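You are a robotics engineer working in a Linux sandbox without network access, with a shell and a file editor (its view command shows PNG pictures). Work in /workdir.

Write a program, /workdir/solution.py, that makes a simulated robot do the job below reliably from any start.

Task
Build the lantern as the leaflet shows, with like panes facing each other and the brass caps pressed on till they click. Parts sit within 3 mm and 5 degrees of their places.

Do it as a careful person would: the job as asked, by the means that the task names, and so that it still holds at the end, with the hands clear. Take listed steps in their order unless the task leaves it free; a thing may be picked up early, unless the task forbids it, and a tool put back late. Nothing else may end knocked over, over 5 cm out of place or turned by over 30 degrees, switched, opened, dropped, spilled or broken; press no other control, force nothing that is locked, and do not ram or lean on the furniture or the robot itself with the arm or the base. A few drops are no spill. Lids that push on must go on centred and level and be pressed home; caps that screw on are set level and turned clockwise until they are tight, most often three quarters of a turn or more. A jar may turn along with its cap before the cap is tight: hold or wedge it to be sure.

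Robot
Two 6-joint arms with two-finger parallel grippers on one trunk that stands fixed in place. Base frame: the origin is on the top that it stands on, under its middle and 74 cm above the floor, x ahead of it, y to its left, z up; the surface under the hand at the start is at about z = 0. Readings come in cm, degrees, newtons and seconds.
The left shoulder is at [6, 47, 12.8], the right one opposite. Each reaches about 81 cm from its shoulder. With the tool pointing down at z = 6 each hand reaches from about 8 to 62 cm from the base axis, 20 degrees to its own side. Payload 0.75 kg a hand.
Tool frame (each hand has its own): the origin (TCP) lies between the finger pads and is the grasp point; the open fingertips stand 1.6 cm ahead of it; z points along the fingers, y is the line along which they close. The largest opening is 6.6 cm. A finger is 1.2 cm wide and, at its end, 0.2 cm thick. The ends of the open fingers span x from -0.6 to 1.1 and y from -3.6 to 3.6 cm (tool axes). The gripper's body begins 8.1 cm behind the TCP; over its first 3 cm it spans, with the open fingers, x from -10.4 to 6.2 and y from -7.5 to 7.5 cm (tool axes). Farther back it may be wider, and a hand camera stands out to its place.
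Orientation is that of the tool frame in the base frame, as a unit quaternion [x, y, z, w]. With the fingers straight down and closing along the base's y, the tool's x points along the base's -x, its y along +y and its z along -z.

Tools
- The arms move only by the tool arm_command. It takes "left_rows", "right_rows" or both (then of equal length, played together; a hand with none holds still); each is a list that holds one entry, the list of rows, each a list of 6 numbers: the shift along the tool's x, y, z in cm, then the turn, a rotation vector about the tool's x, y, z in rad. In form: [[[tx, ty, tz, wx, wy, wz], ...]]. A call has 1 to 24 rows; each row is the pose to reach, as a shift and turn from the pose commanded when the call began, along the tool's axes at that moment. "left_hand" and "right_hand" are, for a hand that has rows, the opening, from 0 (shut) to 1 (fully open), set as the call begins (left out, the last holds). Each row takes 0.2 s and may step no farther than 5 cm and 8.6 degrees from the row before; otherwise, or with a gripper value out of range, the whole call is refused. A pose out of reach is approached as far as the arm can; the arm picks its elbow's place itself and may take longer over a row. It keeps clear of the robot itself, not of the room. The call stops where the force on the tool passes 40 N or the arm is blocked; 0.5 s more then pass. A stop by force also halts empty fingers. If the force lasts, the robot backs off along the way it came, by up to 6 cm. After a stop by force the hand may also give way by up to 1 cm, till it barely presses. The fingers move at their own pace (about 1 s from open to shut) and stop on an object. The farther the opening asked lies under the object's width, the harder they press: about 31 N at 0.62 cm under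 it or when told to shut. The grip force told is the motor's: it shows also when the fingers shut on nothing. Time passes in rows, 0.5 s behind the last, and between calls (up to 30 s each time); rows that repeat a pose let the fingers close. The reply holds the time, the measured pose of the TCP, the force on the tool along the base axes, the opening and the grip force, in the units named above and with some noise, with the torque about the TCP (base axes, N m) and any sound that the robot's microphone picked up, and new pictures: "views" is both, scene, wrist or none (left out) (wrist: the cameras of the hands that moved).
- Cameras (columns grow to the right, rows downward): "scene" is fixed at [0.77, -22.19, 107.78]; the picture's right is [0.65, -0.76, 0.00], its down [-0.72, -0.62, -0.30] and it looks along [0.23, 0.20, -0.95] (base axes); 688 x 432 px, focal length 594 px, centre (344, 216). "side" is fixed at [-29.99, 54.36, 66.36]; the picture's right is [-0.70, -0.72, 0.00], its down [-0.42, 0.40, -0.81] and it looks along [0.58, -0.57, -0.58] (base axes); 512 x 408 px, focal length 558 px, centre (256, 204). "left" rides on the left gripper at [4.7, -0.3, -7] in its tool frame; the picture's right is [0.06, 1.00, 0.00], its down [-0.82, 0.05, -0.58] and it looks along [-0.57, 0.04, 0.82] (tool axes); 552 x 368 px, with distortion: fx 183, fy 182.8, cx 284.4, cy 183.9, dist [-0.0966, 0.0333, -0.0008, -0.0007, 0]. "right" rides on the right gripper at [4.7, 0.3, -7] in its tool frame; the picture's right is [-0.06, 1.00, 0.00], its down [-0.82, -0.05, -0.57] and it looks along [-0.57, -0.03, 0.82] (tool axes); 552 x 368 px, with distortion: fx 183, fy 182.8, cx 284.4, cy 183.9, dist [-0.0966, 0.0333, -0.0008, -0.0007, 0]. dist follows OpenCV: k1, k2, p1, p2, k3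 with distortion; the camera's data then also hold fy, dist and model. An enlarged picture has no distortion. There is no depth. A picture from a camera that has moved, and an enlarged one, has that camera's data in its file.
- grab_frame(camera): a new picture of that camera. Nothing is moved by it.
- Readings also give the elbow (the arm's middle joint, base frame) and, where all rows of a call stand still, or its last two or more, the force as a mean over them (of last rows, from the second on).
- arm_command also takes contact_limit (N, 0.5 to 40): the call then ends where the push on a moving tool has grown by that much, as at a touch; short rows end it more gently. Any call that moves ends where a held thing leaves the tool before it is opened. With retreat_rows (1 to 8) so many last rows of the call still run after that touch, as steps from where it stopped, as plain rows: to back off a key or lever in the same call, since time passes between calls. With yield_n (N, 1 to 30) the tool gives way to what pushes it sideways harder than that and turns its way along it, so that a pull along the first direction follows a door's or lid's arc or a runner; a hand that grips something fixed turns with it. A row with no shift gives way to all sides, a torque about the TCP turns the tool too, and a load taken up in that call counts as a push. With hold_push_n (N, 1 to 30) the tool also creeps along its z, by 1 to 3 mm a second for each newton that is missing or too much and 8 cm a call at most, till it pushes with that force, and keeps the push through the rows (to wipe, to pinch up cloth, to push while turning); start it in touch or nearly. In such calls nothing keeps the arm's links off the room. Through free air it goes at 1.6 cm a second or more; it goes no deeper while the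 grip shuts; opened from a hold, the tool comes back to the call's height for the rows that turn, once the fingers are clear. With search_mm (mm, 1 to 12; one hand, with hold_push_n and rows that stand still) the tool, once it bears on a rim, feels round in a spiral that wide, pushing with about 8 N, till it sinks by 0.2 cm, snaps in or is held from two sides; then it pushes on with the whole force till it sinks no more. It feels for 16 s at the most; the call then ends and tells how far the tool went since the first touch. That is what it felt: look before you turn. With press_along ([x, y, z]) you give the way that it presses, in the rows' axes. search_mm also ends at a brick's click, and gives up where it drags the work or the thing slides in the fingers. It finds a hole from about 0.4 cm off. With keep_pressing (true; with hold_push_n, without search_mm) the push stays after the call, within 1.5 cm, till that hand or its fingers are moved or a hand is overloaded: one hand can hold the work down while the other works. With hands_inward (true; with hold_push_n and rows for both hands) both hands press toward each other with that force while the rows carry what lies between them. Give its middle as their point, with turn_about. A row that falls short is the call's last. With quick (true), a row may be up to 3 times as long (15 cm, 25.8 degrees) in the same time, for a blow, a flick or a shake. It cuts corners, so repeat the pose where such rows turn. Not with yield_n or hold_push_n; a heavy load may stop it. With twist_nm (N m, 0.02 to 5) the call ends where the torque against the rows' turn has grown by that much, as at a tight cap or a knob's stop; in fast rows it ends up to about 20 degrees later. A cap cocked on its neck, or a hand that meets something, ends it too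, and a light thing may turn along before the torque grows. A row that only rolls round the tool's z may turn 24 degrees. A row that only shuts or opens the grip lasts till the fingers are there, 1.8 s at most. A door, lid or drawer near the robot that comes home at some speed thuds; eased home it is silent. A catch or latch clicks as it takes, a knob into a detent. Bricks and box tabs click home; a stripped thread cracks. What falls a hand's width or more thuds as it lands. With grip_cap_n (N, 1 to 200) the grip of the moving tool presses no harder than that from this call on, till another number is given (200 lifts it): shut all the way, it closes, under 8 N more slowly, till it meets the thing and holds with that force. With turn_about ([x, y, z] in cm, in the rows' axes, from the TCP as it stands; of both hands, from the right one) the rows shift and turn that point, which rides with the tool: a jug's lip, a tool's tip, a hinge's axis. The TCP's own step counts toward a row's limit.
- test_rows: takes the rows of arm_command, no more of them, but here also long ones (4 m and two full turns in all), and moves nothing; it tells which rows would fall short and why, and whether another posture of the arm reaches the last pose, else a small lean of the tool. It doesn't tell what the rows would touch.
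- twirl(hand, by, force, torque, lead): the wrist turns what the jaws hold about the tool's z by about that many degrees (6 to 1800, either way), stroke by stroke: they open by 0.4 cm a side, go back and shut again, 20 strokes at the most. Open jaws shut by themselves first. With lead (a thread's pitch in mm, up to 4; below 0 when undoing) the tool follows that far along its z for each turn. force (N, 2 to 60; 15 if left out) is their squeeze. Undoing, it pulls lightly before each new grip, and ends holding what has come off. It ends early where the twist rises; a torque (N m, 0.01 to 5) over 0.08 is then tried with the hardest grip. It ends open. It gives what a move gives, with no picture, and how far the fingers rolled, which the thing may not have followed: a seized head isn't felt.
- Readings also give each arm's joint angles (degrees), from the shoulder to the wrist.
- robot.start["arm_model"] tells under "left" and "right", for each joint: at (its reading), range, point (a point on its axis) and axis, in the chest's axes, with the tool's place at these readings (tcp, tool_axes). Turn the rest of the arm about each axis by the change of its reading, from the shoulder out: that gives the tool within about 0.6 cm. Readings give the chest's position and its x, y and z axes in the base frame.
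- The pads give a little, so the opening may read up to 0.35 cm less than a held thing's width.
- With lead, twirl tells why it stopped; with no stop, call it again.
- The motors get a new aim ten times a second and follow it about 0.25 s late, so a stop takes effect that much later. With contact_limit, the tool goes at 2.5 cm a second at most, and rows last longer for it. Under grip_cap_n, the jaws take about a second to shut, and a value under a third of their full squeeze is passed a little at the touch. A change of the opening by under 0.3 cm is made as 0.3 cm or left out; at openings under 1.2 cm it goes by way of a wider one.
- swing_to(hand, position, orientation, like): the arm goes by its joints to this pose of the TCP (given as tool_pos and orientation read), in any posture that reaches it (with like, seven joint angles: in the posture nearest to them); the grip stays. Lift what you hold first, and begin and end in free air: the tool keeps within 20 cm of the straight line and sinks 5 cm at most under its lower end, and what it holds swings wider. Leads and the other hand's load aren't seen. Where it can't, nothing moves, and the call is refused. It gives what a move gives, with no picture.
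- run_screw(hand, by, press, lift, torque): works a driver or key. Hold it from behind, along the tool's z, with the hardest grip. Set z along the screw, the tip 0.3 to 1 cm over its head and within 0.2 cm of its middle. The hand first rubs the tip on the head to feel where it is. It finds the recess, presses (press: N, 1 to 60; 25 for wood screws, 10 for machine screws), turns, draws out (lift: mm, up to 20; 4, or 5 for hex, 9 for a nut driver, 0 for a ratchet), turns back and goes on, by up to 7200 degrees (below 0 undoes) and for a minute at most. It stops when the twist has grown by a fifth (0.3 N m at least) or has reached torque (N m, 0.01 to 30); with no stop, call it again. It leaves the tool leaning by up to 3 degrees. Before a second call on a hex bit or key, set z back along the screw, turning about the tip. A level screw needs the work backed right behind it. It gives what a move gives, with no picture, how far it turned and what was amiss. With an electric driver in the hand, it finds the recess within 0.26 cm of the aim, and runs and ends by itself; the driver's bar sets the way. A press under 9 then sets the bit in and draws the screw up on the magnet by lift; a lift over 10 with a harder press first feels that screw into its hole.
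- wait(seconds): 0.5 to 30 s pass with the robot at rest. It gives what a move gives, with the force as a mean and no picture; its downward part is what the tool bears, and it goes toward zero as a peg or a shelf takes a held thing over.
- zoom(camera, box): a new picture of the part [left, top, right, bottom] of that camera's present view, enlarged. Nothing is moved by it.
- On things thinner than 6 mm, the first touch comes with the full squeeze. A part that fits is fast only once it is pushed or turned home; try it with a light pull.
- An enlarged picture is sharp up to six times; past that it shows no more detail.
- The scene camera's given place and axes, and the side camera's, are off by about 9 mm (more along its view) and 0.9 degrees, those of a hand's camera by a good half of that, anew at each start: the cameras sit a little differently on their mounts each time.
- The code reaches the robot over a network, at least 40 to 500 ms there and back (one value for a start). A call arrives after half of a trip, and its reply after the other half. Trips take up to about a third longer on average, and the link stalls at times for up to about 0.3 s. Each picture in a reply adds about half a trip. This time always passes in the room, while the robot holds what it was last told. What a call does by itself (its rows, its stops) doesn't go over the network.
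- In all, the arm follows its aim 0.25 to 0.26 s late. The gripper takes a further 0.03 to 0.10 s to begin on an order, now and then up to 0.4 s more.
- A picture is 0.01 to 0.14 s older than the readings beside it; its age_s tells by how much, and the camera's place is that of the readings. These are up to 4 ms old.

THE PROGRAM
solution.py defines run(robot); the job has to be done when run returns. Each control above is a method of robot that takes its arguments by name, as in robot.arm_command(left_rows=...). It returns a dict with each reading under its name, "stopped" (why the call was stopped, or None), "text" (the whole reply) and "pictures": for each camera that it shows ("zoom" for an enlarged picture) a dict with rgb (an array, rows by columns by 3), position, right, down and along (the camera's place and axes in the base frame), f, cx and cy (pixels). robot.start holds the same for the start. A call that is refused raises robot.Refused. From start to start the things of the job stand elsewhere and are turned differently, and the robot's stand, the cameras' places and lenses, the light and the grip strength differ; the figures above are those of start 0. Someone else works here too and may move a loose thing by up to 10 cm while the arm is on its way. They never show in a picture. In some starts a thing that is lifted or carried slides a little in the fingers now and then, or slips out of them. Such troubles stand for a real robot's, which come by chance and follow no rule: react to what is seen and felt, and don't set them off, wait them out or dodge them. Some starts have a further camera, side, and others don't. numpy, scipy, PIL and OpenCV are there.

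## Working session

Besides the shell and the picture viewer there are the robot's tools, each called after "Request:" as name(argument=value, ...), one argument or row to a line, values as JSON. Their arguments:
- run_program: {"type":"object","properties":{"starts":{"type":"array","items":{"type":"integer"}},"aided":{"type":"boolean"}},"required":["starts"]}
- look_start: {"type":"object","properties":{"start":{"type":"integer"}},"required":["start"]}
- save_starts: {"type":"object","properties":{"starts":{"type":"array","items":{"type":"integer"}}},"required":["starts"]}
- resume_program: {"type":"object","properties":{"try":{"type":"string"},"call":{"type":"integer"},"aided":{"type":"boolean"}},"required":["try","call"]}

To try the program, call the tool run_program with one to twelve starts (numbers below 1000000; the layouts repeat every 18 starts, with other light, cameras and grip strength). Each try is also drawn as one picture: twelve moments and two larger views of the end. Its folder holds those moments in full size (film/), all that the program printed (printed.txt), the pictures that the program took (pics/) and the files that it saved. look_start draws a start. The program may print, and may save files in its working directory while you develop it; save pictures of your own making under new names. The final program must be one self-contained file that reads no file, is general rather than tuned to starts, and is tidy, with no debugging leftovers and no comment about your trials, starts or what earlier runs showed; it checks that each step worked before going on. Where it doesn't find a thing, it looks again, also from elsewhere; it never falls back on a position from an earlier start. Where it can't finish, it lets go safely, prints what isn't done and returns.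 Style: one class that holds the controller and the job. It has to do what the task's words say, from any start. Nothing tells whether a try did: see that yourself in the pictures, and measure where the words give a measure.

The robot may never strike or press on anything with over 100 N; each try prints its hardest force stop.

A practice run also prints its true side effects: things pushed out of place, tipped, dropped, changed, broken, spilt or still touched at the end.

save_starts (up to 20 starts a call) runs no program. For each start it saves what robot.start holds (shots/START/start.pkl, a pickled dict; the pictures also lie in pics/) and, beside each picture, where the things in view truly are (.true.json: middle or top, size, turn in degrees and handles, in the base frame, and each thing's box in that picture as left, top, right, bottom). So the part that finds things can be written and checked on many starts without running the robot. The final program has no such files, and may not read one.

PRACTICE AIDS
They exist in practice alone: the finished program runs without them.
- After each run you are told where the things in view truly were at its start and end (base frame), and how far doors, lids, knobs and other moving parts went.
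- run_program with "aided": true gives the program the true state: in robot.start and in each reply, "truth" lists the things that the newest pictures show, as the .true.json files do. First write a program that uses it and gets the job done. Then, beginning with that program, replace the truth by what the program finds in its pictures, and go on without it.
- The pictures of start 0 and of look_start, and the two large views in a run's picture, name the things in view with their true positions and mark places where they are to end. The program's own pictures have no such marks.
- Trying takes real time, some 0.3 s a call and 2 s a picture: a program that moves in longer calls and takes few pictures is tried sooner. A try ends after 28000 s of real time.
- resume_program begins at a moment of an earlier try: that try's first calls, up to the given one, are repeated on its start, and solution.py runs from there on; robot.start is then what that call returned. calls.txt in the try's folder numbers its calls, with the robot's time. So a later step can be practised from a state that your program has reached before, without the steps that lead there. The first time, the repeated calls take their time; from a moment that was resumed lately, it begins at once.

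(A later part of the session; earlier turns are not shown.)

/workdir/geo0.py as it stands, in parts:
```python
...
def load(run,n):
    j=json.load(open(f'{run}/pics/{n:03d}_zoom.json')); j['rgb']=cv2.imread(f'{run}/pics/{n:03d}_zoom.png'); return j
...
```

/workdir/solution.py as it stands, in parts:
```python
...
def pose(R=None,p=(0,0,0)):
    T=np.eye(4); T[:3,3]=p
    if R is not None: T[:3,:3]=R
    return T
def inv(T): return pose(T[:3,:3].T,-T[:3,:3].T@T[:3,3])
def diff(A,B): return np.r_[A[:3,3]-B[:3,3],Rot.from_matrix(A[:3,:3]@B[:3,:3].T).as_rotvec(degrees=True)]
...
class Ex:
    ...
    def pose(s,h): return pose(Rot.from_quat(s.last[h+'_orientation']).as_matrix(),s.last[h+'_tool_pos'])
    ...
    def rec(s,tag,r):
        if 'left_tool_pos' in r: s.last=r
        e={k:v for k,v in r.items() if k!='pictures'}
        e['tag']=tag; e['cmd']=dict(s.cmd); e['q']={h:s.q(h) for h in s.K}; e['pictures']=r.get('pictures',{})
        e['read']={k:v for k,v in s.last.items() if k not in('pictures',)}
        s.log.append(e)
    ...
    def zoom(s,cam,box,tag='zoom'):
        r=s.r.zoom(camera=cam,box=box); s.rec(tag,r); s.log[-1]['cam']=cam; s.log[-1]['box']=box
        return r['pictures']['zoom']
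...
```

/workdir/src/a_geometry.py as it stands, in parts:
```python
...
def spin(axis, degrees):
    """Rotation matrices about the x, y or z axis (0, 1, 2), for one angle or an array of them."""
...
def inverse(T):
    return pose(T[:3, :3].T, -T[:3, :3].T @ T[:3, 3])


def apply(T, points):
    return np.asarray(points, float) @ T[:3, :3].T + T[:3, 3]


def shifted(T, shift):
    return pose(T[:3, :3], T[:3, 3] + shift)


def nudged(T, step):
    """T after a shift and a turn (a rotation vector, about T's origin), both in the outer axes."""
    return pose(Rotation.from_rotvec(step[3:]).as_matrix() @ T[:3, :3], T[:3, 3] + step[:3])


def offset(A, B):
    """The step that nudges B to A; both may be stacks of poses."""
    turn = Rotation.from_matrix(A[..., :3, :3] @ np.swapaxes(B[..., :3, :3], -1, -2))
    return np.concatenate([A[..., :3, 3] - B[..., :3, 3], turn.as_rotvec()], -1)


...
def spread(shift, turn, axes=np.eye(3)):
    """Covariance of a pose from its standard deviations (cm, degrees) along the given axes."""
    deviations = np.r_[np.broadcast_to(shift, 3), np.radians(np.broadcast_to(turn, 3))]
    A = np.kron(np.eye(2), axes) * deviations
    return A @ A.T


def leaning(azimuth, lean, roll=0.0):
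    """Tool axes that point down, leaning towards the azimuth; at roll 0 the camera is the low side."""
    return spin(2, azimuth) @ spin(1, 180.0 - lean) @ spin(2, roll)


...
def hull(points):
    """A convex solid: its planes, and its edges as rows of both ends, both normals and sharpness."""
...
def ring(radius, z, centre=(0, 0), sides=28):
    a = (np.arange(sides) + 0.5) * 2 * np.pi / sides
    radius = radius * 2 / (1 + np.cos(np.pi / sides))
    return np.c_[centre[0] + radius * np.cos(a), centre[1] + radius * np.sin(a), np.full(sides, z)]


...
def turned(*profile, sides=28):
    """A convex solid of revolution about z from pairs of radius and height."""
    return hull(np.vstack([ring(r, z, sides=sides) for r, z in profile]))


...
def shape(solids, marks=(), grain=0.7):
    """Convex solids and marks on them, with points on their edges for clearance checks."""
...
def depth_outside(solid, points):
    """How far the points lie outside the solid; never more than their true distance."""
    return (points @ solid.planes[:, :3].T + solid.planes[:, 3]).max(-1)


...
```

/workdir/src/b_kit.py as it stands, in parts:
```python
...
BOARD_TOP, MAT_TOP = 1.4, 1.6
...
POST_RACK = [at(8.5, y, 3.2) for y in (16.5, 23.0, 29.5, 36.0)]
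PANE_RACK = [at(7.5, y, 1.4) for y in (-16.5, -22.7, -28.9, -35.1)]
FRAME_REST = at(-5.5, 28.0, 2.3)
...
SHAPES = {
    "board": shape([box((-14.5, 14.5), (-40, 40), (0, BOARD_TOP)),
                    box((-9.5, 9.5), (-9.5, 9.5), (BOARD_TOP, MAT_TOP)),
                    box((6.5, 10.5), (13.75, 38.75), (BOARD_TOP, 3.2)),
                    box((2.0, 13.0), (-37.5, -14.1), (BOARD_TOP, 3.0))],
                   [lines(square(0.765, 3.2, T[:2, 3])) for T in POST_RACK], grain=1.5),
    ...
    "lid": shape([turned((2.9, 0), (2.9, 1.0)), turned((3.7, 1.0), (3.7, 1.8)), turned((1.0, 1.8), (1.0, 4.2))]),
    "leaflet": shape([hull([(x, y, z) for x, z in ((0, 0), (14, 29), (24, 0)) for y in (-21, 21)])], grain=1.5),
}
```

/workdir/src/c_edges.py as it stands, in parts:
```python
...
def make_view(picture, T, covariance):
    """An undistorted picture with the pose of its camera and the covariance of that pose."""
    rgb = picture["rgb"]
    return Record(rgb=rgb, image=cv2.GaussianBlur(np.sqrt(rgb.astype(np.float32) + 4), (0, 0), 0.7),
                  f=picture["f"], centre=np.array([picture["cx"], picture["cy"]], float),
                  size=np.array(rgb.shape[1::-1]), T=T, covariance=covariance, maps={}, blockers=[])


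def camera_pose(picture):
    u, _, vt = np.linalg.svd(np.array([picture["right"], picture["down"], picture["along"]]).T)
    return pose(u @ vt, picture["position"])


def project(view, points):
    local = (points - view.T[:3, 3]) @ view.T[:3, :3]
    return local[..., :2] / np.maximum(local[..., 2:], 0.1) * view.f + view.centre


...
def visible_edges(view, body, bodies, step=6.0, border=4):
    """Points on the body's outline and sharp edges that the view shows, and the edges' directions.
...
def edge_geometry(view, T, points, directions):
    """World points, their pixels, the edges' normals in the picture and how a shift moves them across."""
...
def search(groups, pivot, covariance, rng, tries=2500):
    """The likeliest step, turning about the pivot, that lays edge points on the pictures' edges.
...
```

```bash
cd /workdir; sed -i 's/for x, z in ((0, 0), (14, 29), (24, 0)) for y in (-21, 21)/for x, z in ((0, 0), (14.5, 27), (25, 0)) for y in (-20.7, 20.7)/' src/b_kit.py
cat > src/d_arm.py <<'E'
# ---------------------------------------------------------------- the arms

SHOULDER = np.array([6.0, 47.0, 12.8])
UPPER_ARM, FOREARM, WRIST_TO_TCP = np.array([5.955, 0.0, 30.0]), 30.0, 19.98
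JOINT_RANGE = np.array([[-110, -70, 24, -125, 12, -170], [110, 66, 165, 125, 122, 170]], float)
FULL_OPENING = 6.6
STIFFNESS = np.array([0.75, 4.6, 4.0, 0.18, 0.65, 0.18])  # N m per degree

# An arm's calibration: joint offsets, sag of shoulder and elbow, then the shift and turn of the
# arm's foot and of its camera. These are their deviations before anything has been seen.
CALIBRATION_PRIOR = np.r_[[3.0] * 6, 0.3, 0.3, 1.2, 1.2, 0.6, 0.15, 0.15, 0.5, [0.5] * 3, [0.5] * 3]

LINK_SHAPES = [
    shape([box((-8, 6), (-6, 6), (-10, 4))], grain=3),
    shape([box((-2.5, 2.5), (-5, 5), (0, 30)), box((-2.5, 9), (-5.5, 5.5), (25, 33.5))], grain=3),
    shape([box((-3, 3), (-5, 5), (0, 12)), box((-2.8, 2.8), (-3.5, 3.5), (12, 32))], grain=2),
    shape([box((-3.8, 2.8), (-7.5, 7.5), (-10.5, -7.5)), box((2.8, 6.2), (-1.2, 1.2), (-10, -7.4)),
           box((-11.5, -3.8), (-2.4, 2.4), (-14.5, -9.3)), box((-4.2, 2.2), (-3.2, 3.2), (-22, -10.5))], grain=1.2),
]
FINGERS = [shape([hull([(x, side * y, z) for xs, ys, z in (((-0.6, 0.6), (0, 0.25), 1.55),
                                                           ((-3.0, 2.2), (0.6, 2.6), -5.5),
                                                           ((-3.0, 2.2), (0.8, 2.8), -7.5))
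                        for x in xs for y in ys])], grain=0.5) for side in (-1, 1)]
FIXED_ROBOT = shape([turned((5.5, 0), (5.5, 7)), hull(np.vstack([ring(3, 7, sides=8), ring(3, 60, (-15, 0), 8)]))]
                    + [hull(np.vstack([ring(11.5, z, (6, y), 8) for z in (0, 3)])) for y in (-47, 47)], grain=2)


def stack_poses(R, p):
    T = np.zeros(np.broadcast_shapes(R.shape[:-2], p.shape[:-1]) + (4, 4))
    T[..., :3, :3], T[..., :3, 3], T[..., 3, 3] = R, p, 1
    return T


def small_poses(x):
    """Poses from shifts and small turns in degrees."""
    return stack_poses(spin(0, x[..., 3]) @ spin(1, x[..., 4]) @ spin(2, x[..., 5]), x[..., :3])


def link_poses(side, q):
    """Turret, upper arm, forearm and tool as seen from the shoulder; side is -1 for the left arm."""
    q = np.asarray(q, float)
    turret = spin(2, side * q[..., 0])
    upper = turret @ spin(1, q[..., 1])
    fore = upper @ spin(1, q[..., 2])
    tool = fore @ spin(2, side * q[..., 3]) @ spin(1, q[..., 4]) @ spin(2, side * q[..., 5])
    elbow = upper @ UPPER_ARM
    tcp = elbow + FOREARM * fore[..., 2] + WRIST_TO_TCP * tool[..., 2]
    return [stack_poses(R, p) for R, p in ((turret, 0 * tcp), (upper, 0 * tcp), (fore, elbow), (tool, tcp))]


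def tool_jacobian(side, q):
    """Shift (cm) and turn (rad) of the tool for a degree of each joint."""
    return offset(link_poses(side, q + 0.01 * np.eye(6))[3], link_poses(side, q)[3]).T * 100


def joint_angles(side, T):
    """The joints for tool poses seen from the shoulder, with the elbow up; NaN where out of reach."""
    x, y, z = np.moveaxis(T[..., :3, 3] - WRIST_TO_TCP * T[..., :3, 2], -1, 0)
    upper, crank = np.linalg.norm(UPPER_ARM), np.arctan2(UPPER_ARM[0], UPPER_ARM[2])
    cosine = (x * x + y * y + z * z - upper ** 2 - FOREARM ** 2) / (2 * upper * FOREARM)
    bend = np.arccos(np.where(abs(cosine) < 1, cosine, np.nan))
    swing = np.degrees(np.arctan2(y, x))
    lift = np.degrees(np.arctan2(np.hypot(x, y), z) - crank
                      - np.arctan2(FOREARM * np.sin(bend), upper + FOREARM * np.cos(bend)))
    elbow = np.degrees(bend + crank)
    M = spin(1, -lift - elbow) @ spin(2, -swing) @ T[..., :3, :3]
    wrist = np.degrees([np.arctan2(M[..., 1, 2], M[..., 0, 2]), np.arccos(np.clip(M[..., 2, 2], -1, 1)),
                        np.arctan2(M[..., 2, 1], -M[..., 2, 0])])
    return np.stack([side * swing, lift, elbow, side * wrist[0], wrist[1], side * wrist[2]], -1)


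def leverage(q):
    """How far ahead the wrist is of the shoulder and of the elbow."""
    lift, pitch = np.radians(q[..., 1]), np.radians(q[..., 1] + q[..., 2])
    fore = FOREARM * np.sin(pitch)
    return UPPER_ARM[0] * np.cos(lift) + UPPER_ARM[2] * np.sin(lift) + fore, fore


def joint_errors(q, calibration):
    """True joint angles minus those that are read."""
    reach, fore = leverage(q)
    return (calibration[..., :6] + np.eye(6)[1] * (calibration[..., 6] * (reach - 40) / 20)[..., None]
            + np.eye(6)[2] * (calibration[..., 7] * (fore - 28) / 20)[..., None])


def friction_band(q):
    """Middle and half width of the lead of the aim over a joint within which friction holds it."""
    reach = leverage(q)[0]
    return (np.array([0.02, -0.0265 * reach, -0.45, 0.0, -0.02, 0.0]),
            np.array([0.14, 0.35 + 0.0145 * reach, 0.47, 0.12, 0.17, 0.1]))


def strain(q):
    """How awkward postures are: stretched, near a joint's end or with a straight wrist."""
    low, high = JOINT_RANGE
    ease = np.minimum((q - low) / (10, 10, 25, 50, 25, 15), (high - q) / (10, 10, 10, 50, 10, 15))
    cost = (np.maximum(1 - ease, 0) ** 2).sum(-1)
    return np.where((ease >= 0).all(-1), cost, np.inf)


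def gap_between(a, b, limit):
    """The least distance between two bodies, negative where they overlap, and the limit at most."""
    for one, other in ((a, b), (b, a)):
        relative = inverse(other.T) @ one.T
        centre, points = apply(relative, one.shape.centre), None
        for solid in other.shape.solids:
            if depth_outside(solid, centre) < one.shape.radius + limit:
                points = apply(relative, one.shape.points) if points is None else points
                limit = min(limit, depth_outside(solid, points).min())
    return limit


def least_gap(these, those, limit):
    if these and those:
        centres = [np.array([apply(b.T, b.shape.centre) for b in group]) for group in (these, those)]
        apart = (np.linalg.norm(centres[0][:, None] - centres[1], axis=2)
                 - np.add.outer([b.shape.radius for b in these], [b.shape.radius for b in those]))
        for i, j in np.argwhere(apart < limit):
            limit = gap_between(these[i], those[j], limit)
    return limit


E
cat > src/e_control.py <<'E'
# ---------------------------------------------------------------- the job

class LanternBuilder:
    """Drives both arms, keeps track of the kit and builds the lantern."""

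    def __init__(self, robot):
        self.robot = robot
        self.rng = np.random.default_rng(0)
        self.arms = [self.new_arm(name, side) for name, side in zip(HANDS, (-1, 1))]
        self.bodies = []
        self.cameras = {}
        self.robot_pose = np.eye(4)
        self.heard = ""
        self.read(robot.start)

    def new_arm(self, name, side):
        start = self.robot.start
        tool = pose(Rotation.from_quat(start[name + "_orientation"]).as_matrix(), start[name + "_tool_pos"])
        return Record(name=name, side=side, shoulder=pose(None, SHOULDER * (1, -side, 1)), q=None, aim=None,
                      trim=np.zeros(6), width=FULL_OPENING, held=None, grip=None, sightings=[],
                      mount=inverse(tool) @ camera_pose(start["pictures"][name]),
                      calibration=np.zeros(len(CALIBRATION_PRIOR)), doubt=np.diag(CALIBRATION_PRIOR ** 2))

    def other(self, arm):
        return self.arms[arm is self.arms[0]]

    # ------------------------------------------------------------ readings and kinematics

    def read(self, reply):
        """Takes in a reply. The tool's pose is told more finely than the joints, so both are used."""
        self.heard += reply["text"].lower()
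        weights = 1 / np.r_[[0.012] * 3, [0.0009] * 3]
        for arm in self.arms:
            q = np.delete(np.array(reply[arm.name + "_joint angles"], float), 2)
            told = pose(Rotation.from_quat(reply[arm.name + "_orientation"]).as_matrix(),
                        reply[arm.name + "_tool_pos"])
            J = tool_jacobian(arm.side, q) * weights[:, None]
            miss = offset(told, arm.shoulder @ link_poses(arm.side, q)[3]) * weights
            arm.q = q + np.linalg.solve(J.T @ J + np.eye(6) / 0.035 ** 2, J.T @ miss)
            arm.width = reply[arm.name + "_width"]
            arm.force = np.array(reply[arm.name + "_wrist_force"])
            if arm.held:
                arm.held.T = self.tool(arm) @ arm.grip

    def foot(self, arm, calibration):
        return self.robot_pose @ arm.shoulder @ small_poses(calibration[..., 8:14])

    def links(self, arm, q=None, calibration=None):
        q = arm.q if q is None else q
        calibration = arm.calibration if calibration is None else calibration
        foot = self.foot(arm, calibration)
        return [foot @ T for T in link_poses(arm.side, q + joint_errors(q, calibration))]

    def tool(self, arm, q=None):
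        """Where the tool truly is at these joint readings."""
        return self.links(arm, q)[3]

    def eye(self, arm, q, calibration):
        return self.links(arm, q, calibration)[3] @ arm.mount @ small_poses(calibration[..., 14:])

    def solve(self, arm, T):
        """The joint readings at which the tool truly has these poses."""
        true = joint_angles(arm.side, inverse(self.foot(arm, arm.calibration)) @ T)
        return true - joint_errors(true - arm.calibration[:6], arm.calibration)

    # ------------------------------------------------------------ moving

    def send(self, arm, aims, opening=None):
        """Plays joint aims as rows. Tells whether they all ran."""
        poses, last = [link_poses(arm.side, arm.aim)[3]], arm.aim
        for aim in aims:
            step = offset(link_poses(arm.side, aim)[3], poses[-1])
            count = int(max(np.linalg.norm(step[:3]) / 4.6, np.degrees(np.linalg.norm(step[3:])) / 8.2)) + 1
            poses += list(link_poses(arm.side, np.linspace(last, aim, count + 1)[1:])[3])
            last = aim
        hand = {} if opening is None else {arm.name + "_hand": float(np.clip(opening / FULL_OPENING, 0, 1))}
        for first in range(0, len(poses) - 1, 24):
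            rows = offset(inverse(poses[first]) @ np.array(poses[first + 1:first + 25]), np.eye(4))
            reply = self.robot.arm_command(**{arm.name + "_rows": [rows.tolist()]}, **hand)
            self.read(reply)
            hand = {}
            if reply["stopped"] or "out of reach" in reply["text"]:
                self.take_aim(arm, arm.q)
                return False
        arm.aim = last
        return True

    def take_aim(self, arm, q):
        """Rows count from the commanded pose; a swing to a posture close by makes that pose known."""
        aim = q + friction_band(q)[0]
        T = arm.shoulder @ link_poses(arm.side, aim)[3]
        try:
            self.read(self.robot.swing_to(hand=arm.name, position=T[:3, 3].tolist(),
                                          orientation=Rotation.from_matrix(T[:3, :3]).as_quat().tolist(),
                                          like=np.insert(aim, 2, 0).tolist()))
        except self.robot.Refused:
            aim = arm.q + friction_band(arm.q)[0]
        arm.aim = aim

    def follow(self, arm, path, opening=None):
        """Leads the joints along a path, each aim running ahead by what friction holds back."""
        aims, last = [], arm.q
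        for q in path:
            middle, half = friction_band(q)
            aims.append(q + middle + arm.trim + half * np.clip((q - last) / 0.04, -1, 1))
            last = q
        return self.send(arm, aims + aims[-1:], opening)

    def rest(self, arm, opening=None, rows=1):
        """Takes the strain off the joints, so that they don't creep, and sets the fingers."""
        return self.send(arm, [arm.q + friction_band(arm.q)[0] + arm.trim] * rows, opening)

    def glide(self, arm, T, pace=1.0, opening=None):
        """Moves the tool in a straight line, by pace cm a row. Tells whether it could."""
        start = self.tool(arm)
        step = offset(T, start)
        count = int(max(np.linalg.norm(step[:3]), np.degrees(np.linalg.norm(step[3:])) / 2) / pace) + 1
        path = self.solve(arm, np.array([nudged(start, step * (k + 1) / count) for k in range(count)]))
        if not np.isfinite(path).all() or abs(np.diff(np.vstack([arm.q, path]), axis=0)).max() > 25:
            return False
        return self.follow(arm, path, opening)

    def settle(self, arm, T, point=(0, 0, 0), within=0.06, rounds=7):
        """Corrects the tool's pose until this point of the tool is where T wants it; tells the miss."""
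        target, push, before = apply(T, point), np.zeros(6), np.zeros(6)
        for turn in range(rounds + 1):
            now = self.tool(arm)
            askew = np.degrees(np.linalg.norm(offset(T, now)[3:])) > 0.8
            miss = np.linalg.norm((apply(now, point) - target) * (1, 1, 0.4))
            if turn == rounds or (miss < within and not askew):
                break
            goal = T if askew else shifted(now, target - apply(now, point))
            error = self.solve(arm, goal) - arm.q
            if not np.isfinite(error).all():
                break
            middle, half = friction_band(arm.q)
            push = np.where(error * before > 0, np.clip(push + before.clip(-0.15, 0.15), -0.4, 0.4), 0)
            lead = 0.85 * half * np.clip(error / 0.04, -1, 1) + push
            self.send(arm, [arm.q + error + middle + arm.trim + lead] * 2)
            before = error
        return miss

    def arm_bodies(self, arm, q=None, width=None):
        """The links from the turret out, then the two fingers."""
        links = self.links(arm, q)
        half = (arm.width if width is None else width) / 2
        return ([Record(shape=s, T=T) for s, T in zip(LINK_SHAPES, links)]
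                + [Record(shape=s, T=links[3] @ at(0, side * half, 0)) for s, side in zip(FINGERS, (-1, 1))])

    def surroundings(self, arm, without=(), with_other=True):
        things = [b for b in self.bodies if b is not arm.held and not any(b is w for w in without)]
        return things + (self.arm_bodies(self.other(arm)) if with_other else [])

    def clearance(self, arm, q, things, limit, width=None):
        """Room between the things and the arm in this posture, with what it holds."""
        parts = self.arm_bodies(arm, q, width)[2:]
        if arm.held:
            parts.append(Record(shape=arm.held.shape, T=parts[1].T @ arm.grip))
        return least_gap(parts, things, limit)

    def home(self, arm):
        return np.array([-8.0, -32.0, 118.0, 0.0, 72.0, 0.0])

    def route(self, arm, goal, margin):
        """Postures to pass on the way to the goal that keep the margin, or None."""
        things = self.surroundings(arm)
        ends = [(self.tool(arm, q)[:3, 3], self.clearance(arm, q, things, margin)) for q in (arm.q, goal)]

        def clear(a, b):
            count = int(self.effort(arm, a, b) * 2.5) + 2
            for q in sorted(np.linspace(a, b, count + 1)[1:], key=lambda q: abs(q - (a + b) / 2).sum()):
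                place = self.tool(arm, q)[:3, 3]
                need = min(margin, *(gap - 0.3 + 0.2 * np.linalg.norm(place - end) for end, gap in ends))
                if self.clearance(arm, q, things, need) < need:
                    return False
            return True

        def raised(q, lift, fold):
            return np.clip(q + (0, -lift, fold, 0, 0, 0), JOINT_RANGE[0] - 5, JOINT_RANGE[1] + 3)

        ways = [[]]
        for lift, fold in ((7, 0), (14, 0), (20, 12), (28, 5), (35, 30)):
            first, second = raised(arm.q, lift, fold), raised(goal, lift, fold)
            ways += [[(first + second) / 2], [first, second]]
        ways += [[self.home(arm)], [raised(arm.q, 14, 0), self.home(arm), raised(goal, 14, 0)]]
        for _ in range(40):
            ways.append([raised(q + self.rng.normal(size=6) * (12, 0, 0, 15, 15, 30), *self.rng.uniform(-5, 35, 2))
                         for q in (arm.q, goal)])
        for way in ways:
            stops = [arm.q, *way, goal]
            if all(clear(a, b) for a, b in zip(stops, stops[1:])):
                return stops
        return None

    def effort(self, arm, a, b):
        """The rows that a move by the joints takes at full pace."""
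        T = link_poses(arm.side, np.linspace(a, b, 9))[3]
        steps = offset(T[1:], T[:-1])
        return 8 * max(np.linalg.norm(steps[:, :3], axis=1).max() / 3.8,
                       np.degrees(np.linalg.norm(steps[:, 3:], axis=1)).max() / 7.5, abs(b - a).max() / 80)

    def travel(self, arm, goal, margin=2.5, opening=None):
        """Takes the arm through free air to a posture, sending the other arm home if it is in the way."""
        other = self.other(arm)
        crowded = self.clearance(arm, goal, self.arm_bodies(other), 3) < 3
        stops = None if crowded else self.route(arm, goal, margin)
        if stops is None and abs(other.q - self.home(other)).max() > 5:
            self.go_through(other, self.route(other, self.home(other), margin))
        return self.go_through(arm, stops or self.route(arm, goal, margin) or self.route(arm, goal, margin / 2), opening)

    def go_through(self, arm, stops, opening=None):
        if stops is None:
            return False
        path = []
        for a, b in zip(stops, stops[1:]):
            count = int(self.effort(arm, a, b)) + 4
            pace = np.minimum(np.minimum(np.arange(count) + 1, count - np.arange(count)), 3)
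            path += list(a + np.outer(np.cumsum(pace) / pace.sum(), b - a))
        return self.follow(arm, path, opening)

E
cat > src/f_looking.py <<'E'
    # ------------------------------------------------------------ looking

    def add(self, kind, T, **more):
        body = Record(kind=kind, shape=SHAPES[kind], T=T, placed=False, **more)
        self.bodies.append(body)
        return body

    def all_of(self, kind):
        return [b for b in self.bodies if b.kind == kind]

    def eye_jacobian(self, arm, q):
        """The camera's poses in these postures, and how they change with the calibration."""
        count = len(arm.calibration)
        T = self.eye(arm, q[:, None], arm.calibration + np.vstack([np.zeros(count), 1e-3 * np.eye(count)]))
        steps = offset(T[:, 1:].reshape(-1, 4, 4), np.repeat(T[:, 0], count, 0))
        return T[:, 0], steps.reshape(len(q), count, 6).transpose(0, 2, 1) * 1e3

    def camera(self, name, q=None):
        """The pose of a camera and its covariance."""
        if name not in HANDS:
            return self.cameras[name].T, self.cameras[name].covariance
        arm = self.arms[HANDS.index(name)]
        (T,), (J,) = self.eye_jacobian(arm, (arm.q if q is None else q)[None])
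        return T, J @ arm.doubt @ J.T + spread(0.08, 0.15)

    def look(self, name, points=None, most=6.0):
        """A picture, enlarged up to `most` times so that it just holds the points."""
        lens = self.robot.start["pictures"][name]
        size = np.array(lens["rgb"].shape[1::-1], float)
        middle, factor = size / 2, 1.0
        if points is not None:
            local = apply(inverse(self.camera(name)[0]), points)
            uv = np.clip(local[:, :2] / np.maximum(local[:, 2:], 0.1), -1.6, 1.6)
            k1, k2 = lens["dist"][:2] if "dist" in lens else (0, 0)
            r2 = (uv * uv).sum(1, keepdims=True)
            uv = np.clip(uv * (1 + k1 * r2 + k2 * r2 * r2) * lens["f"] + (lens["cx"], lens["cy"]), 0, size)
            middle = (uv.min(0) + uv.max(0)) / 2
            factor = np.clip((size / (np.ptp(uv, axis=0) + 8)).min(), 1, most)
        half = size / factor / 2
        middle = np.clip(middle, half, size - half)
        reply = self.robot.zoom(camera=name, box=np.r_[middle - half, middle + half].round().astype(int).tolist())
        return self.view_of(name, reply["pictures"]["zoom"])

    def view_of(self, name, picture):
        q = None
        if name in HANDS:
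            arm = self.arms[HANDS.index(name)]
            q = joint_angles(arm.side, inverse(arm.shoulder) @ camera_pose(picture) @ inverse(arm.mount))
            arm.q = q = q if abs(q - arm.q).max() < 3 else arm.q
        view = make_view(picture, *self.camera(name, q))
        view.name, view.q, view.prior = name, q, view.T
        view.blockers = [b for arm in self.arms for b in self.arm_bodies(arm)]
        return view

    def scenery(self):
        return [b for b in self.bodies if b.kind not in ("robot", "table")]

    def edge_groups(self, views, bodies, step):
        """The visible edges of the bodies, as `search` takes them."""
        groups = []
        for view in views:
            found = [edge_geometry(view, b.T, *visible_edges(view, b, self.bodies, step, -20)) for b in bodies]
            groups.append((view, np.vstack([f[0] for f in found]), np.vstack([f[2] for f in found])))
        return groups

    def register(self, view, tries=2500):
        """Finds a camera that may be well off its expected pose."""
        landmarks = [b for b in self.scenery() if b.kind in ("board", "base", "frame", "post", "pane")
                     and not any(b is arm.held for arm in self.arms)]
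        for _ in range(2):
            step = search(self.edge_groups([view], landmarks, 14), view.T[:3, 3], view.covariance, self.rng, tries)
            view.T = inverse(nudged(pose(None, view.T[:3, 3]), step)) @ pose(None, view.T[:3, 3]) @ view.T
            view.blockers += [b for b in self.bodies if not any(b is m for m in landmarks)]
            adjust([view], landmarks, [], (6, 4, 3, 2, 1.5, 1.2))
            if view.match > 0.45:
                break
        return view.match > 0.35 and view.count > 100

    def learn(self, view):
        """Improves a camera's calibration from a picture in which the kit was found well."""
        if view.match < 0.35 or view.count < 100:
            return
        if view.name not in HANDS:
            self.cameras[view.name] = Record(T=view.T, covariance=view.fitted + spread(0.1, 0.06))
            return
        arm = self.arms[HANDS.index(view.name)]
        arm.sightings.append((view.q, view.T, np.linalg.inv(4 * view.fitted + spread(0.05, 0.1))))
        q, seen, weights = map(np.array, zip(*arm.sightings))
        for _ in range(3):
            T, J = self.eye_jacobian(arm, q)
            miss = offset(seen, T)
            surprise = np.einsum("ni,nij,nj->n", miss, weights, miss)
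            W = weights / (1 + surprise / (20 + 2 * np.median(surprise)))[:, None, None]
            arm.doubt = np.linalg.inv(np.diag(CALIBRATION_PRIOR ** -2.0) + (J.transpose(0, 2, 1) @ W @ J).sum(0))
            arm.calibration = arm.calibration + arm.doubt @ (np.einsum("nia,nij,nj->a", J, W, miss)
                                                             - arm.calibration / CALIBRATION_PRIOR ** 2)

    def find_board(self):
        """Finds the board in the first pictures and from then on keeps all places in its frame."""
        self.add("board", np.eye(4))
        self.base = self.add("base", at(0, 0, MAT_TOP))
        self.frame = self.add("frame", FRAME_REST)
        for kind, rack in (("post", POST_RACK), ("pane", PANE_RACK)):
            for T in rack:
                self.add(kind, T)
        pictures = {name: p for name, p in self.robot.start["pictures"].items() if name not in HANDS}
        best = None
        for x, y, yaw in itertools.product((26, 34, 42), (-12, -4, 4), (0,)):
            self.robot_pose = inverse(at(x, y, 0, yaw))
            self.cameras["scene"] = Record(T=self.robot_pose @ camera_pose(pictures["scene"]), covariance=spread(0.8, 0.7))
            view = self.view_of("scene", pictures["scene"])
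            view.maps = best.view.maps if best else {}
            step = search(self.edge_groups([view], self.bodies, 14), np.zeros(3),
                          spread((3.5, 3.5, 0.8), (0.6, 0.6, 5)), self.rng)
            guess = inverse(nudged(np.eye(4), step * (1, 1, 0, 0, 0, 1)))
            view.prior, view.T = guess @ view.T, inverse(nudged(np.eye(4), step)) @ view.T
            adjust([view], self.bodies, [], (6, 4, 3, 2, 1.5, 1.2))
            if best is None or view.match > best.view.match:
                best = Record(view=view, robot_pose=guess @ self.robot_pose)
        self.robot_pose = best.robot_pose
        self.learn(best.view)
        views = [best.view]
        for name in pictures.keys() - {"scene"}:
            self.cameras[name] = Record(T=self.robot_pose @ camera_pose(pictures[name]), covariance=spread(1.2, 0.8))
            view = self.view_of(name, pictures[name])
            if self.register(view):
                self.learn(view)
                views.append(view)
            else:
                del self.cameras[name]
        self.bodies += [Record(kind="robot", shape=FIXED_ROBOT, T=self.robot_pose),
                        Record(kind="table", shape=TABLE, T=np.eye(4))]
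        self.leaflet = self.add("leaflet", at(18.5, 0, 0))
        self.measure(views, [(self.leaflet, spread((2.5, 3.5, 0.05), (0.05, 0.5, 4)))])

    def measure(self, views, doubts):
        """Fits the cameras and some bodies, given with their covariances, to the pictures."""
        for body, covariance in doubts:
            body.prior, body.covariance = body.T, covariance
            if np.trace(covariance[:3, :3]) > 0.2 ** 2:
                groups = self.edge_groups(views, [body], 7)
                body.T = nudged(body.T, search(groups, body.T[:3, 3], covariance, self.rng))
        for view in views:
            view.blockers += [b for b in self.bodies if b.kind in ("robot", "table")]
        adjust(views, self.scenery(), [body for body, _ in doubts])

    def viewpoints(self, arm, target, distances, slants):
        """Postures that aim the hand's camera at the target, slanted by these angles from above."""
        mount = inverse(arm.mount @ small_poses(arm.calibration[14:]))
        T = np.array([pose(leaning(azimuth, slant, 90 + roll), target) @ at(0, 0, -distance) @ mount
                      for azimuth in range(0, 360, 20) for slant in slants for distance in distances
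                      for roll in range(0, 360, 30)])
        q = self.solve(arm, T)
        return q[strain(q) < 1]

    def survey(self, arm, target):
        """Looks at a place from the posture that tells most about the arm's calibration."""
        options = self.viewpoints(arm, np.r_[target, BOARD_TOP], (33, 38), (10, 25, 40))
        _, J = self.eye_jacobian(arm, options)
        gain = np.linalg.slogdet(J @ arm.doubt @ J.transpose(0, 2, 1) + spread(0.1, 0.2))[1]
        margin = 3.5 if len(arm.sightings) > 1 else 6.0
        things = self.surroundings(arm, with_other=False)
        for q in options[np.argsort(3 * strain(options) + abs(options - arm.q).max(1) / 60 - gain)]:
            if self.clearance(arm, q, things, margin) >= margin and self.travel(arm, q, margin, FULL_OPENING):
                self.rest(arm)
                view = self.look(arm.name)
                if self.register(view):
                    self.learn(view)
                    return view
                return None
        return None

    def calibrate(self):
        """Lifts the hands, then lets each look over its side of the board."""
        for arm in self.arms:
            self.take_aim(arm, arm.q + (0, -4, 0, 0, 0, 0))
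        for arm in self.arms:
            self.travel(arm, self.home(arm), 5.0, FULL_OPENING)
        views = []
        for arm in self.arms:
            for x, y in ((0, 8), (-3, 20), (-12, 6), (4, 30), (6, 4), (0, 0)):
                views.append(self.survey(arm, (x, -arm.side * y)))
            self.travel(arm, self.home(arm))
        return [view for view in views if view]

E
cat >> src/b_kit.py <<'E'
E
python3 - <<'E'
s=open('/workdir/src/b_kit.py').read()
s=s.rstrip('\n')+'\nTABLE = shape([box((-90, 90), (-110, 110), (-5, 0))], grain=50)\n\n\n'
open('/workdir/src/b_kit.py','w').write(s)
E
cat > src/z_debug.py <<'E'

# ======== development hooks
import pickle, time, os, traceback, copy
np.set_printoptions(precision=2, suppress=True, linewidth=200)
DBG = Record(n=0, clock=0, me=None, save=True)
def overlay(view, bodies, sc=1, step=4, col=(0, 255, 0), im=None):
    if im is None: im = cv2.resize(view.rgb[:, :, ::-1], None, fx=sc, fy=sc, interpolation=cv2.INTER_CUBIC)
    for b in bodies:
        p, d = visible_edges(view, b, bodies, step)
        for u in project(view, apply(b.T, p)) * sc: im[int(u[1]), int(u[0])] = col
    return im
def deg6(o): return np.r_[o[:3], np.degrees(o[3:])]
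def slim(v):
    return Record(**{k: x for k, x in vars(v).items() if k not in ('maps', 'image')})
_adjust = adjust
def adjust(views, bodies, free, *a, **k):
    _adjust(views, bodies, free, *a, **k)
    if not DBG.save: return
    DBG.n += 1
    os.makedirs('ov', exist_ok=True)
    print('  [%d] t=%.0f' % (DBG.n, DBG.clock), ' '.join('%s %.2f/%d d%.2f' % (v.name, v.match, v.count, np.linalg.norm(offset(v.T, v.prior)[:3])) for v in views),
          '|', ' '.join('%s %.2f/%d %s' % (b.kind, b.match, b.count, deg6(offset(b.T, b.prior))) for b in free))
    cv2.imwrite('ov/%03d.jpg' % DBG.n, np.hstack([cv2.copyMakeBorder(overlay(v, bodies), 0, max(w.size[1] for w in views) - v.size[1], 0, 0, 0) for v in views]), [cv2.IMWRITE_JPEG_QUALITY, 92, cv2.IMWRITE_JPEG_SAMPLING_FACTOR, cv2.IMWRITE_JPEG_SAMPLING_FACTOR_444])
_read = LanternBuilder.read
def read(self, reply):
    DBG.clock = reply['clock']; DBG.last = reply
    extra = [l for l in reply['text'].split('\n') if l.strip() and not (l.startswith(('left_', 'right_', 'chest', 'clock')) or 'joints allow' in l)]
    if reply['stopped'] or extra: print('  !! t=%.0f' % DBG.clock, reply['stopped'], extra)
    _read(self, reply)
LanternBuilder.read = read
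def quiet(name):
    f = getattr(LanternBuilder, name)
    def g(self, *a, **k):
        old, DBG.save = DBG.save, False
        try: return f(self, *a, **k)
        finally: DBG.save = old
    setattr(LanternBuilder, name, g)
quiet('find_board')
E
cat > build.sh <<'E'
#!/bin/bash
# build.sh [experiment file]: dev build; build.sh final: the clean program
cd /workdir
if [ "$1" = final ]; then cat src/[a-y]_*.py > solution.py; else cat src/[a-y]_*.py src/z_debug.py $1 > solution.py; fi
python3 -m py_compile solution.py && wc -l solution.py
E
chmod +x build.sh
cat > x1.py <<'E'
def run(robot):
    me=LanternBuilder(robot); t0=time.process_time()
    me.find_board(); print('board',inverse(me.robot_pose)[:3,3],'leaflet',me.leaflet.T[:3,3],time.process_time()-t0)
    views=me.calibrate()
    for a in me.arms:
        print(a.name,a.calibration,'\n',np.sqrt(np.diag(a.doubt)))
        q,seen,w=map(np.array,zip(*a.sightings)); print(np.array([deg6(o) for o in offset(seen,me.eye_jacobian(a,q)[0])]))
    print('cpu',time.process_time()-t0,'clock',DBG.clock)
    for y in(-38,-12,14):
        v=me.look('scene',np.array([[x,y+d,2] for x in(-22,22) for d in(-14,14)])); me.measure([v],[]); views.append(v)
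    pickle.dump(dict(views=[slim(v) for v in views],bodies=me.bodies,arms=me.arms,robot_pose=me.robot_pose,cameras=me.cameras),open('state.pkl','wb'))
    if not os.path.exists('/workdir/settle_on'): return
    for a in me.arms:
        s=a.side; res=[]
        for p,R in(((-5,-5*s,20),leaning(0,0)),((-2,4*s,24),leaning(90*s,45)),((-3,-3*s,24),leaning(0,40))):
            q=me.solve(a,pose(R,p))
            if not np.isfinite(strain(q)) or not me.travel(a,q): continue
            pt=R.T@[0,0,-11]
            for k in range(4):
                T=pose(R,np.array(p)+me.rng.normal(size=3)*.3)
                me.glide(a,shifted(T,2*UP)); me.glide(a,T,.7); e0=apply(me.tool(a),pt)-apply(T,pt); c0=DBG.clock
                m=me.settle(a,T,pt); c1=DBG.clock; me.rest(a); e1=apply(me.tool(a),pt)-apply(T,pt)
                T2=shifted(T,-.7*UP); me.glide(a,T2,.25); e2=apply(me.tool(a),pt)-apply(T2,pt)
                print(a.name,'glide',e0,'settle %.2f %.0fs'%(m,c1-c0),'rest',e1,'down',e2)
        me.travel(a,me.home(a))
E
touch settle_on; ./build.sh x1.py
cat > mock.py <<'E'
# kinematic stand-in for the robot, for planner tests
import pickle,json,glob,time,sys,os
src=''.join(open(f).read() for f in sorted(glob.glob('/workdir/src/[a-y]_*.py')))
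exec(compile(src,'built','exec')); open('/tmp/built.py','w').write(src)
np.set_printoptions(precision=2,suppress=True,linewidth=200)
def truths(s):
    th={}
    for f in sorted(glob.glob(f'/workdir/shots/{s}/pics/*.true.json')):
        for t in json.load(open(f))['things']: th[(t['name'],tuple(t['centre']))]=t
    return list(th.values())
def overlay(view,bodies,sc=1,step=4,col=(0,255,0),im=None):
    if im is None: im=cv2.resize(view.rgb[:,:,::-1],None,fx=sc,fy=sc,interpolation=cv2.INTER_CUBIC)
    for b in bodies:
        p,d=visible_edges(view,b,bodies,step)
        for u in project(view,apply(b.T,p))*sc: im[int(u[1]),int(u[0])]=col
    return im
def tile(ims,cols):
    h=max(i.shape[0] for i in ims); w=max(i.shape[1] for i in ims)
    out=np.zeros((h*((len(ims)+cols-1)//cols),w*cols,3),np.uint8)
    for k,i in enumerate(ims): out[k//cols*h:k//cols*h+i.shape[0],k%cols*w:k%cols*w+i.shape[1]]=i
    return out
def deg6(o): return np.r_[o[:3],np.degrees(o[3:])]
def fatten(v):
    v.image=cv2.GaussianBlur(np.sqrt(v.rgb.astype(np.float32)+4),(0,0),0.7); v.maps={}; return v
def builder(s):
    return LanternBuilder(Record(start=pickle.load(open(f'/workdir/shots/{s%18}/start.pkl','rb'))))
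E
cat > t3.py <<'E'
exec(open('mock.py').read())
for s in range(18):
    t0=time.time(); me=builder(s); me.find_board(); b=[t for t in truths(s) if t['name']=='lantern base'][0]['centre']
    t1=time.time()
    r=[me.route(a,me.home(a),5) for a in me.arms]
    print(s,deg6(offset(inverse(me.robot_pose),at(b[0],b[1],0))),deg6(offset(me.leaflet.T,np.eye(4))),list(me.cameras),[x and len(x) for x in r],'%.1f %.1f'%(t1-t0,time.time()-t1))
E
python3 t3.py
```

```text
991 solution.py
0 [-0.17 -1.06  0.    0.    0.    0.07] [17.31 -4.37  0.02  0.    0.26  1.15] ['scene', 'side'] [2, 2] 2.7 0.2
1 [0.69 1.56 0.   0.   0.   0.28] [19.47 -2.77  0.01  0.    0.2   0.38] ['scene', 'side'] [2, 2] 2.9 0.2
2 [ 1.14 -1.15  0.    0.    0.   -0.29] [18.61 -0.36  0.01  0.    1.04 -4.7 ] ['scene', 'side'] [2, 2] 2.2 0.1
3 [ 0.73 -0.2   0.    0.    0.    0.57] [18.96  0.74 -0.01  0.   -0.27 -3.44] ['scene', 'side'] [2, 2] 2.4 0.1
4 [-0.6  -0.53  0.    0.    0.    0.09] [18.21 -3.2   0.01 -0.01  1.18  4.61] ['scene', 'side'] [2, 2] 2.2 0.2
5 [ 0.99  0.73  0.    0.    0.   -0.23] [19.62 -0.03  0.   -0.    0.2   1.76] ['scene', 'side'] [2, 2] 2.2 0.1
6 [-0.57  1.52  0.    0.    0.    0.06] [18.74  3.   -0.    0.    1.18  4.18] ['scene', 'side'] [2, 2] 2.9 0.2
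7 [-0.37  0.05  0.    0.    0.    0.34] [17.59  1.21 -0.01  0.    0.28 -1.07] ['scene', 'side'] [2, 2] 2.6 0.2
8 [ 0.05 -4.2   0.    0.    0.    0.31] [20.42 -0.88  0.   -0.    0.8   0.64] ['scene', 'side'] [2, 2] 2.4 0.1
9 [-0.92  1.5   0.    0.    0.    0.17] [19.34 -0.53 -0.01  0.01  0.34 -2.14] ['scene', 'side'] [2, 2] 2.5 0.2
10 [0.07 0.71 0.   0.   0.   0.12] [16.72  3.75  0.01  0.    0.89  0.45] ['scene', 'side'] [2, 2] 2.4 0.1
11 [-0.48  0.14  0.    0.    0.   -1.52] [19.71  1.91 -0.01  0.    0.2   1.36] ['scene', 'side'] [2, 2] 2.2 0.1
12 [ 0.89 -0.79  0.    0.    0.   -0.31] [18.82 -2.18  0.   -0.    0.13 -2.72] ['scene', 'side'] [2, 2] 2.4 0.1
13 [0.33 0.44 0.   0.   0.   0.34] [16.52  1.14  0.02  0.01  0.43  0.44] ['scene', 'side'] [2, 2] 2.5 0.1
14 [ 1.5  -0.91  0.    0.    0.   -0.51] [18.28 -3.94  0.02  0.    0.03  2.24] ['scene', 'side'] [2, 2] 2.0 0.1
15 [2.38 2.05 0.   0.   0.   0.53] [19.63  2.75  0.01 -0.    0.17  0.68] ['scene', 'side'] [2, 2] 2.1 0.1
16 [ 0.08 -1.95  0.    0.    0.   -0.31] [19.39  3.37  0.02 -0.   -0.1   0.93] ['scene', 'side'] [2, 2] 1.8 0.1
17 [ 0.9  -2.63  0.    0.    0.    0.56] [17.59 -2.96  0.01 -0.01  0.67  1.48] ['scene', 'side'] [2, 2] 1.7 0.1
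```

```bash
cd /workdir; python3 - <<'E'
s=open('src/d_arm.py').read()
s=s.replace("0.3, 0.3, 1.2, 1.2, 0.6, 0.15, 0.15, 0.5,","0.3, 0.3, 2.0, 2.0, 0.4, 0.15, 0.15, 0.5,")
open('src/d_arm.py','w').write(s)
s=open('src/f_looking.py').read()
s=s.replace("""                views.append(self.survey(arm, (x, -arm.side * y)))
            self.travel(arm, self.home(arm))
""","""                views.append(self.survey(arm, (x, -arm.side * y)))
            self.travel(arm, self.home(arm))
            if arm is self.arms[0]:
                self.robot_pose[:] = self.robot_pose @ at(*arm.calibration[8:10], 0)
                arm.calibration[8:10] = 0
""")
open('src/f_looking.py','w').write(s)
E
./build.sh x1.py
```

```text
994 solution.py
```

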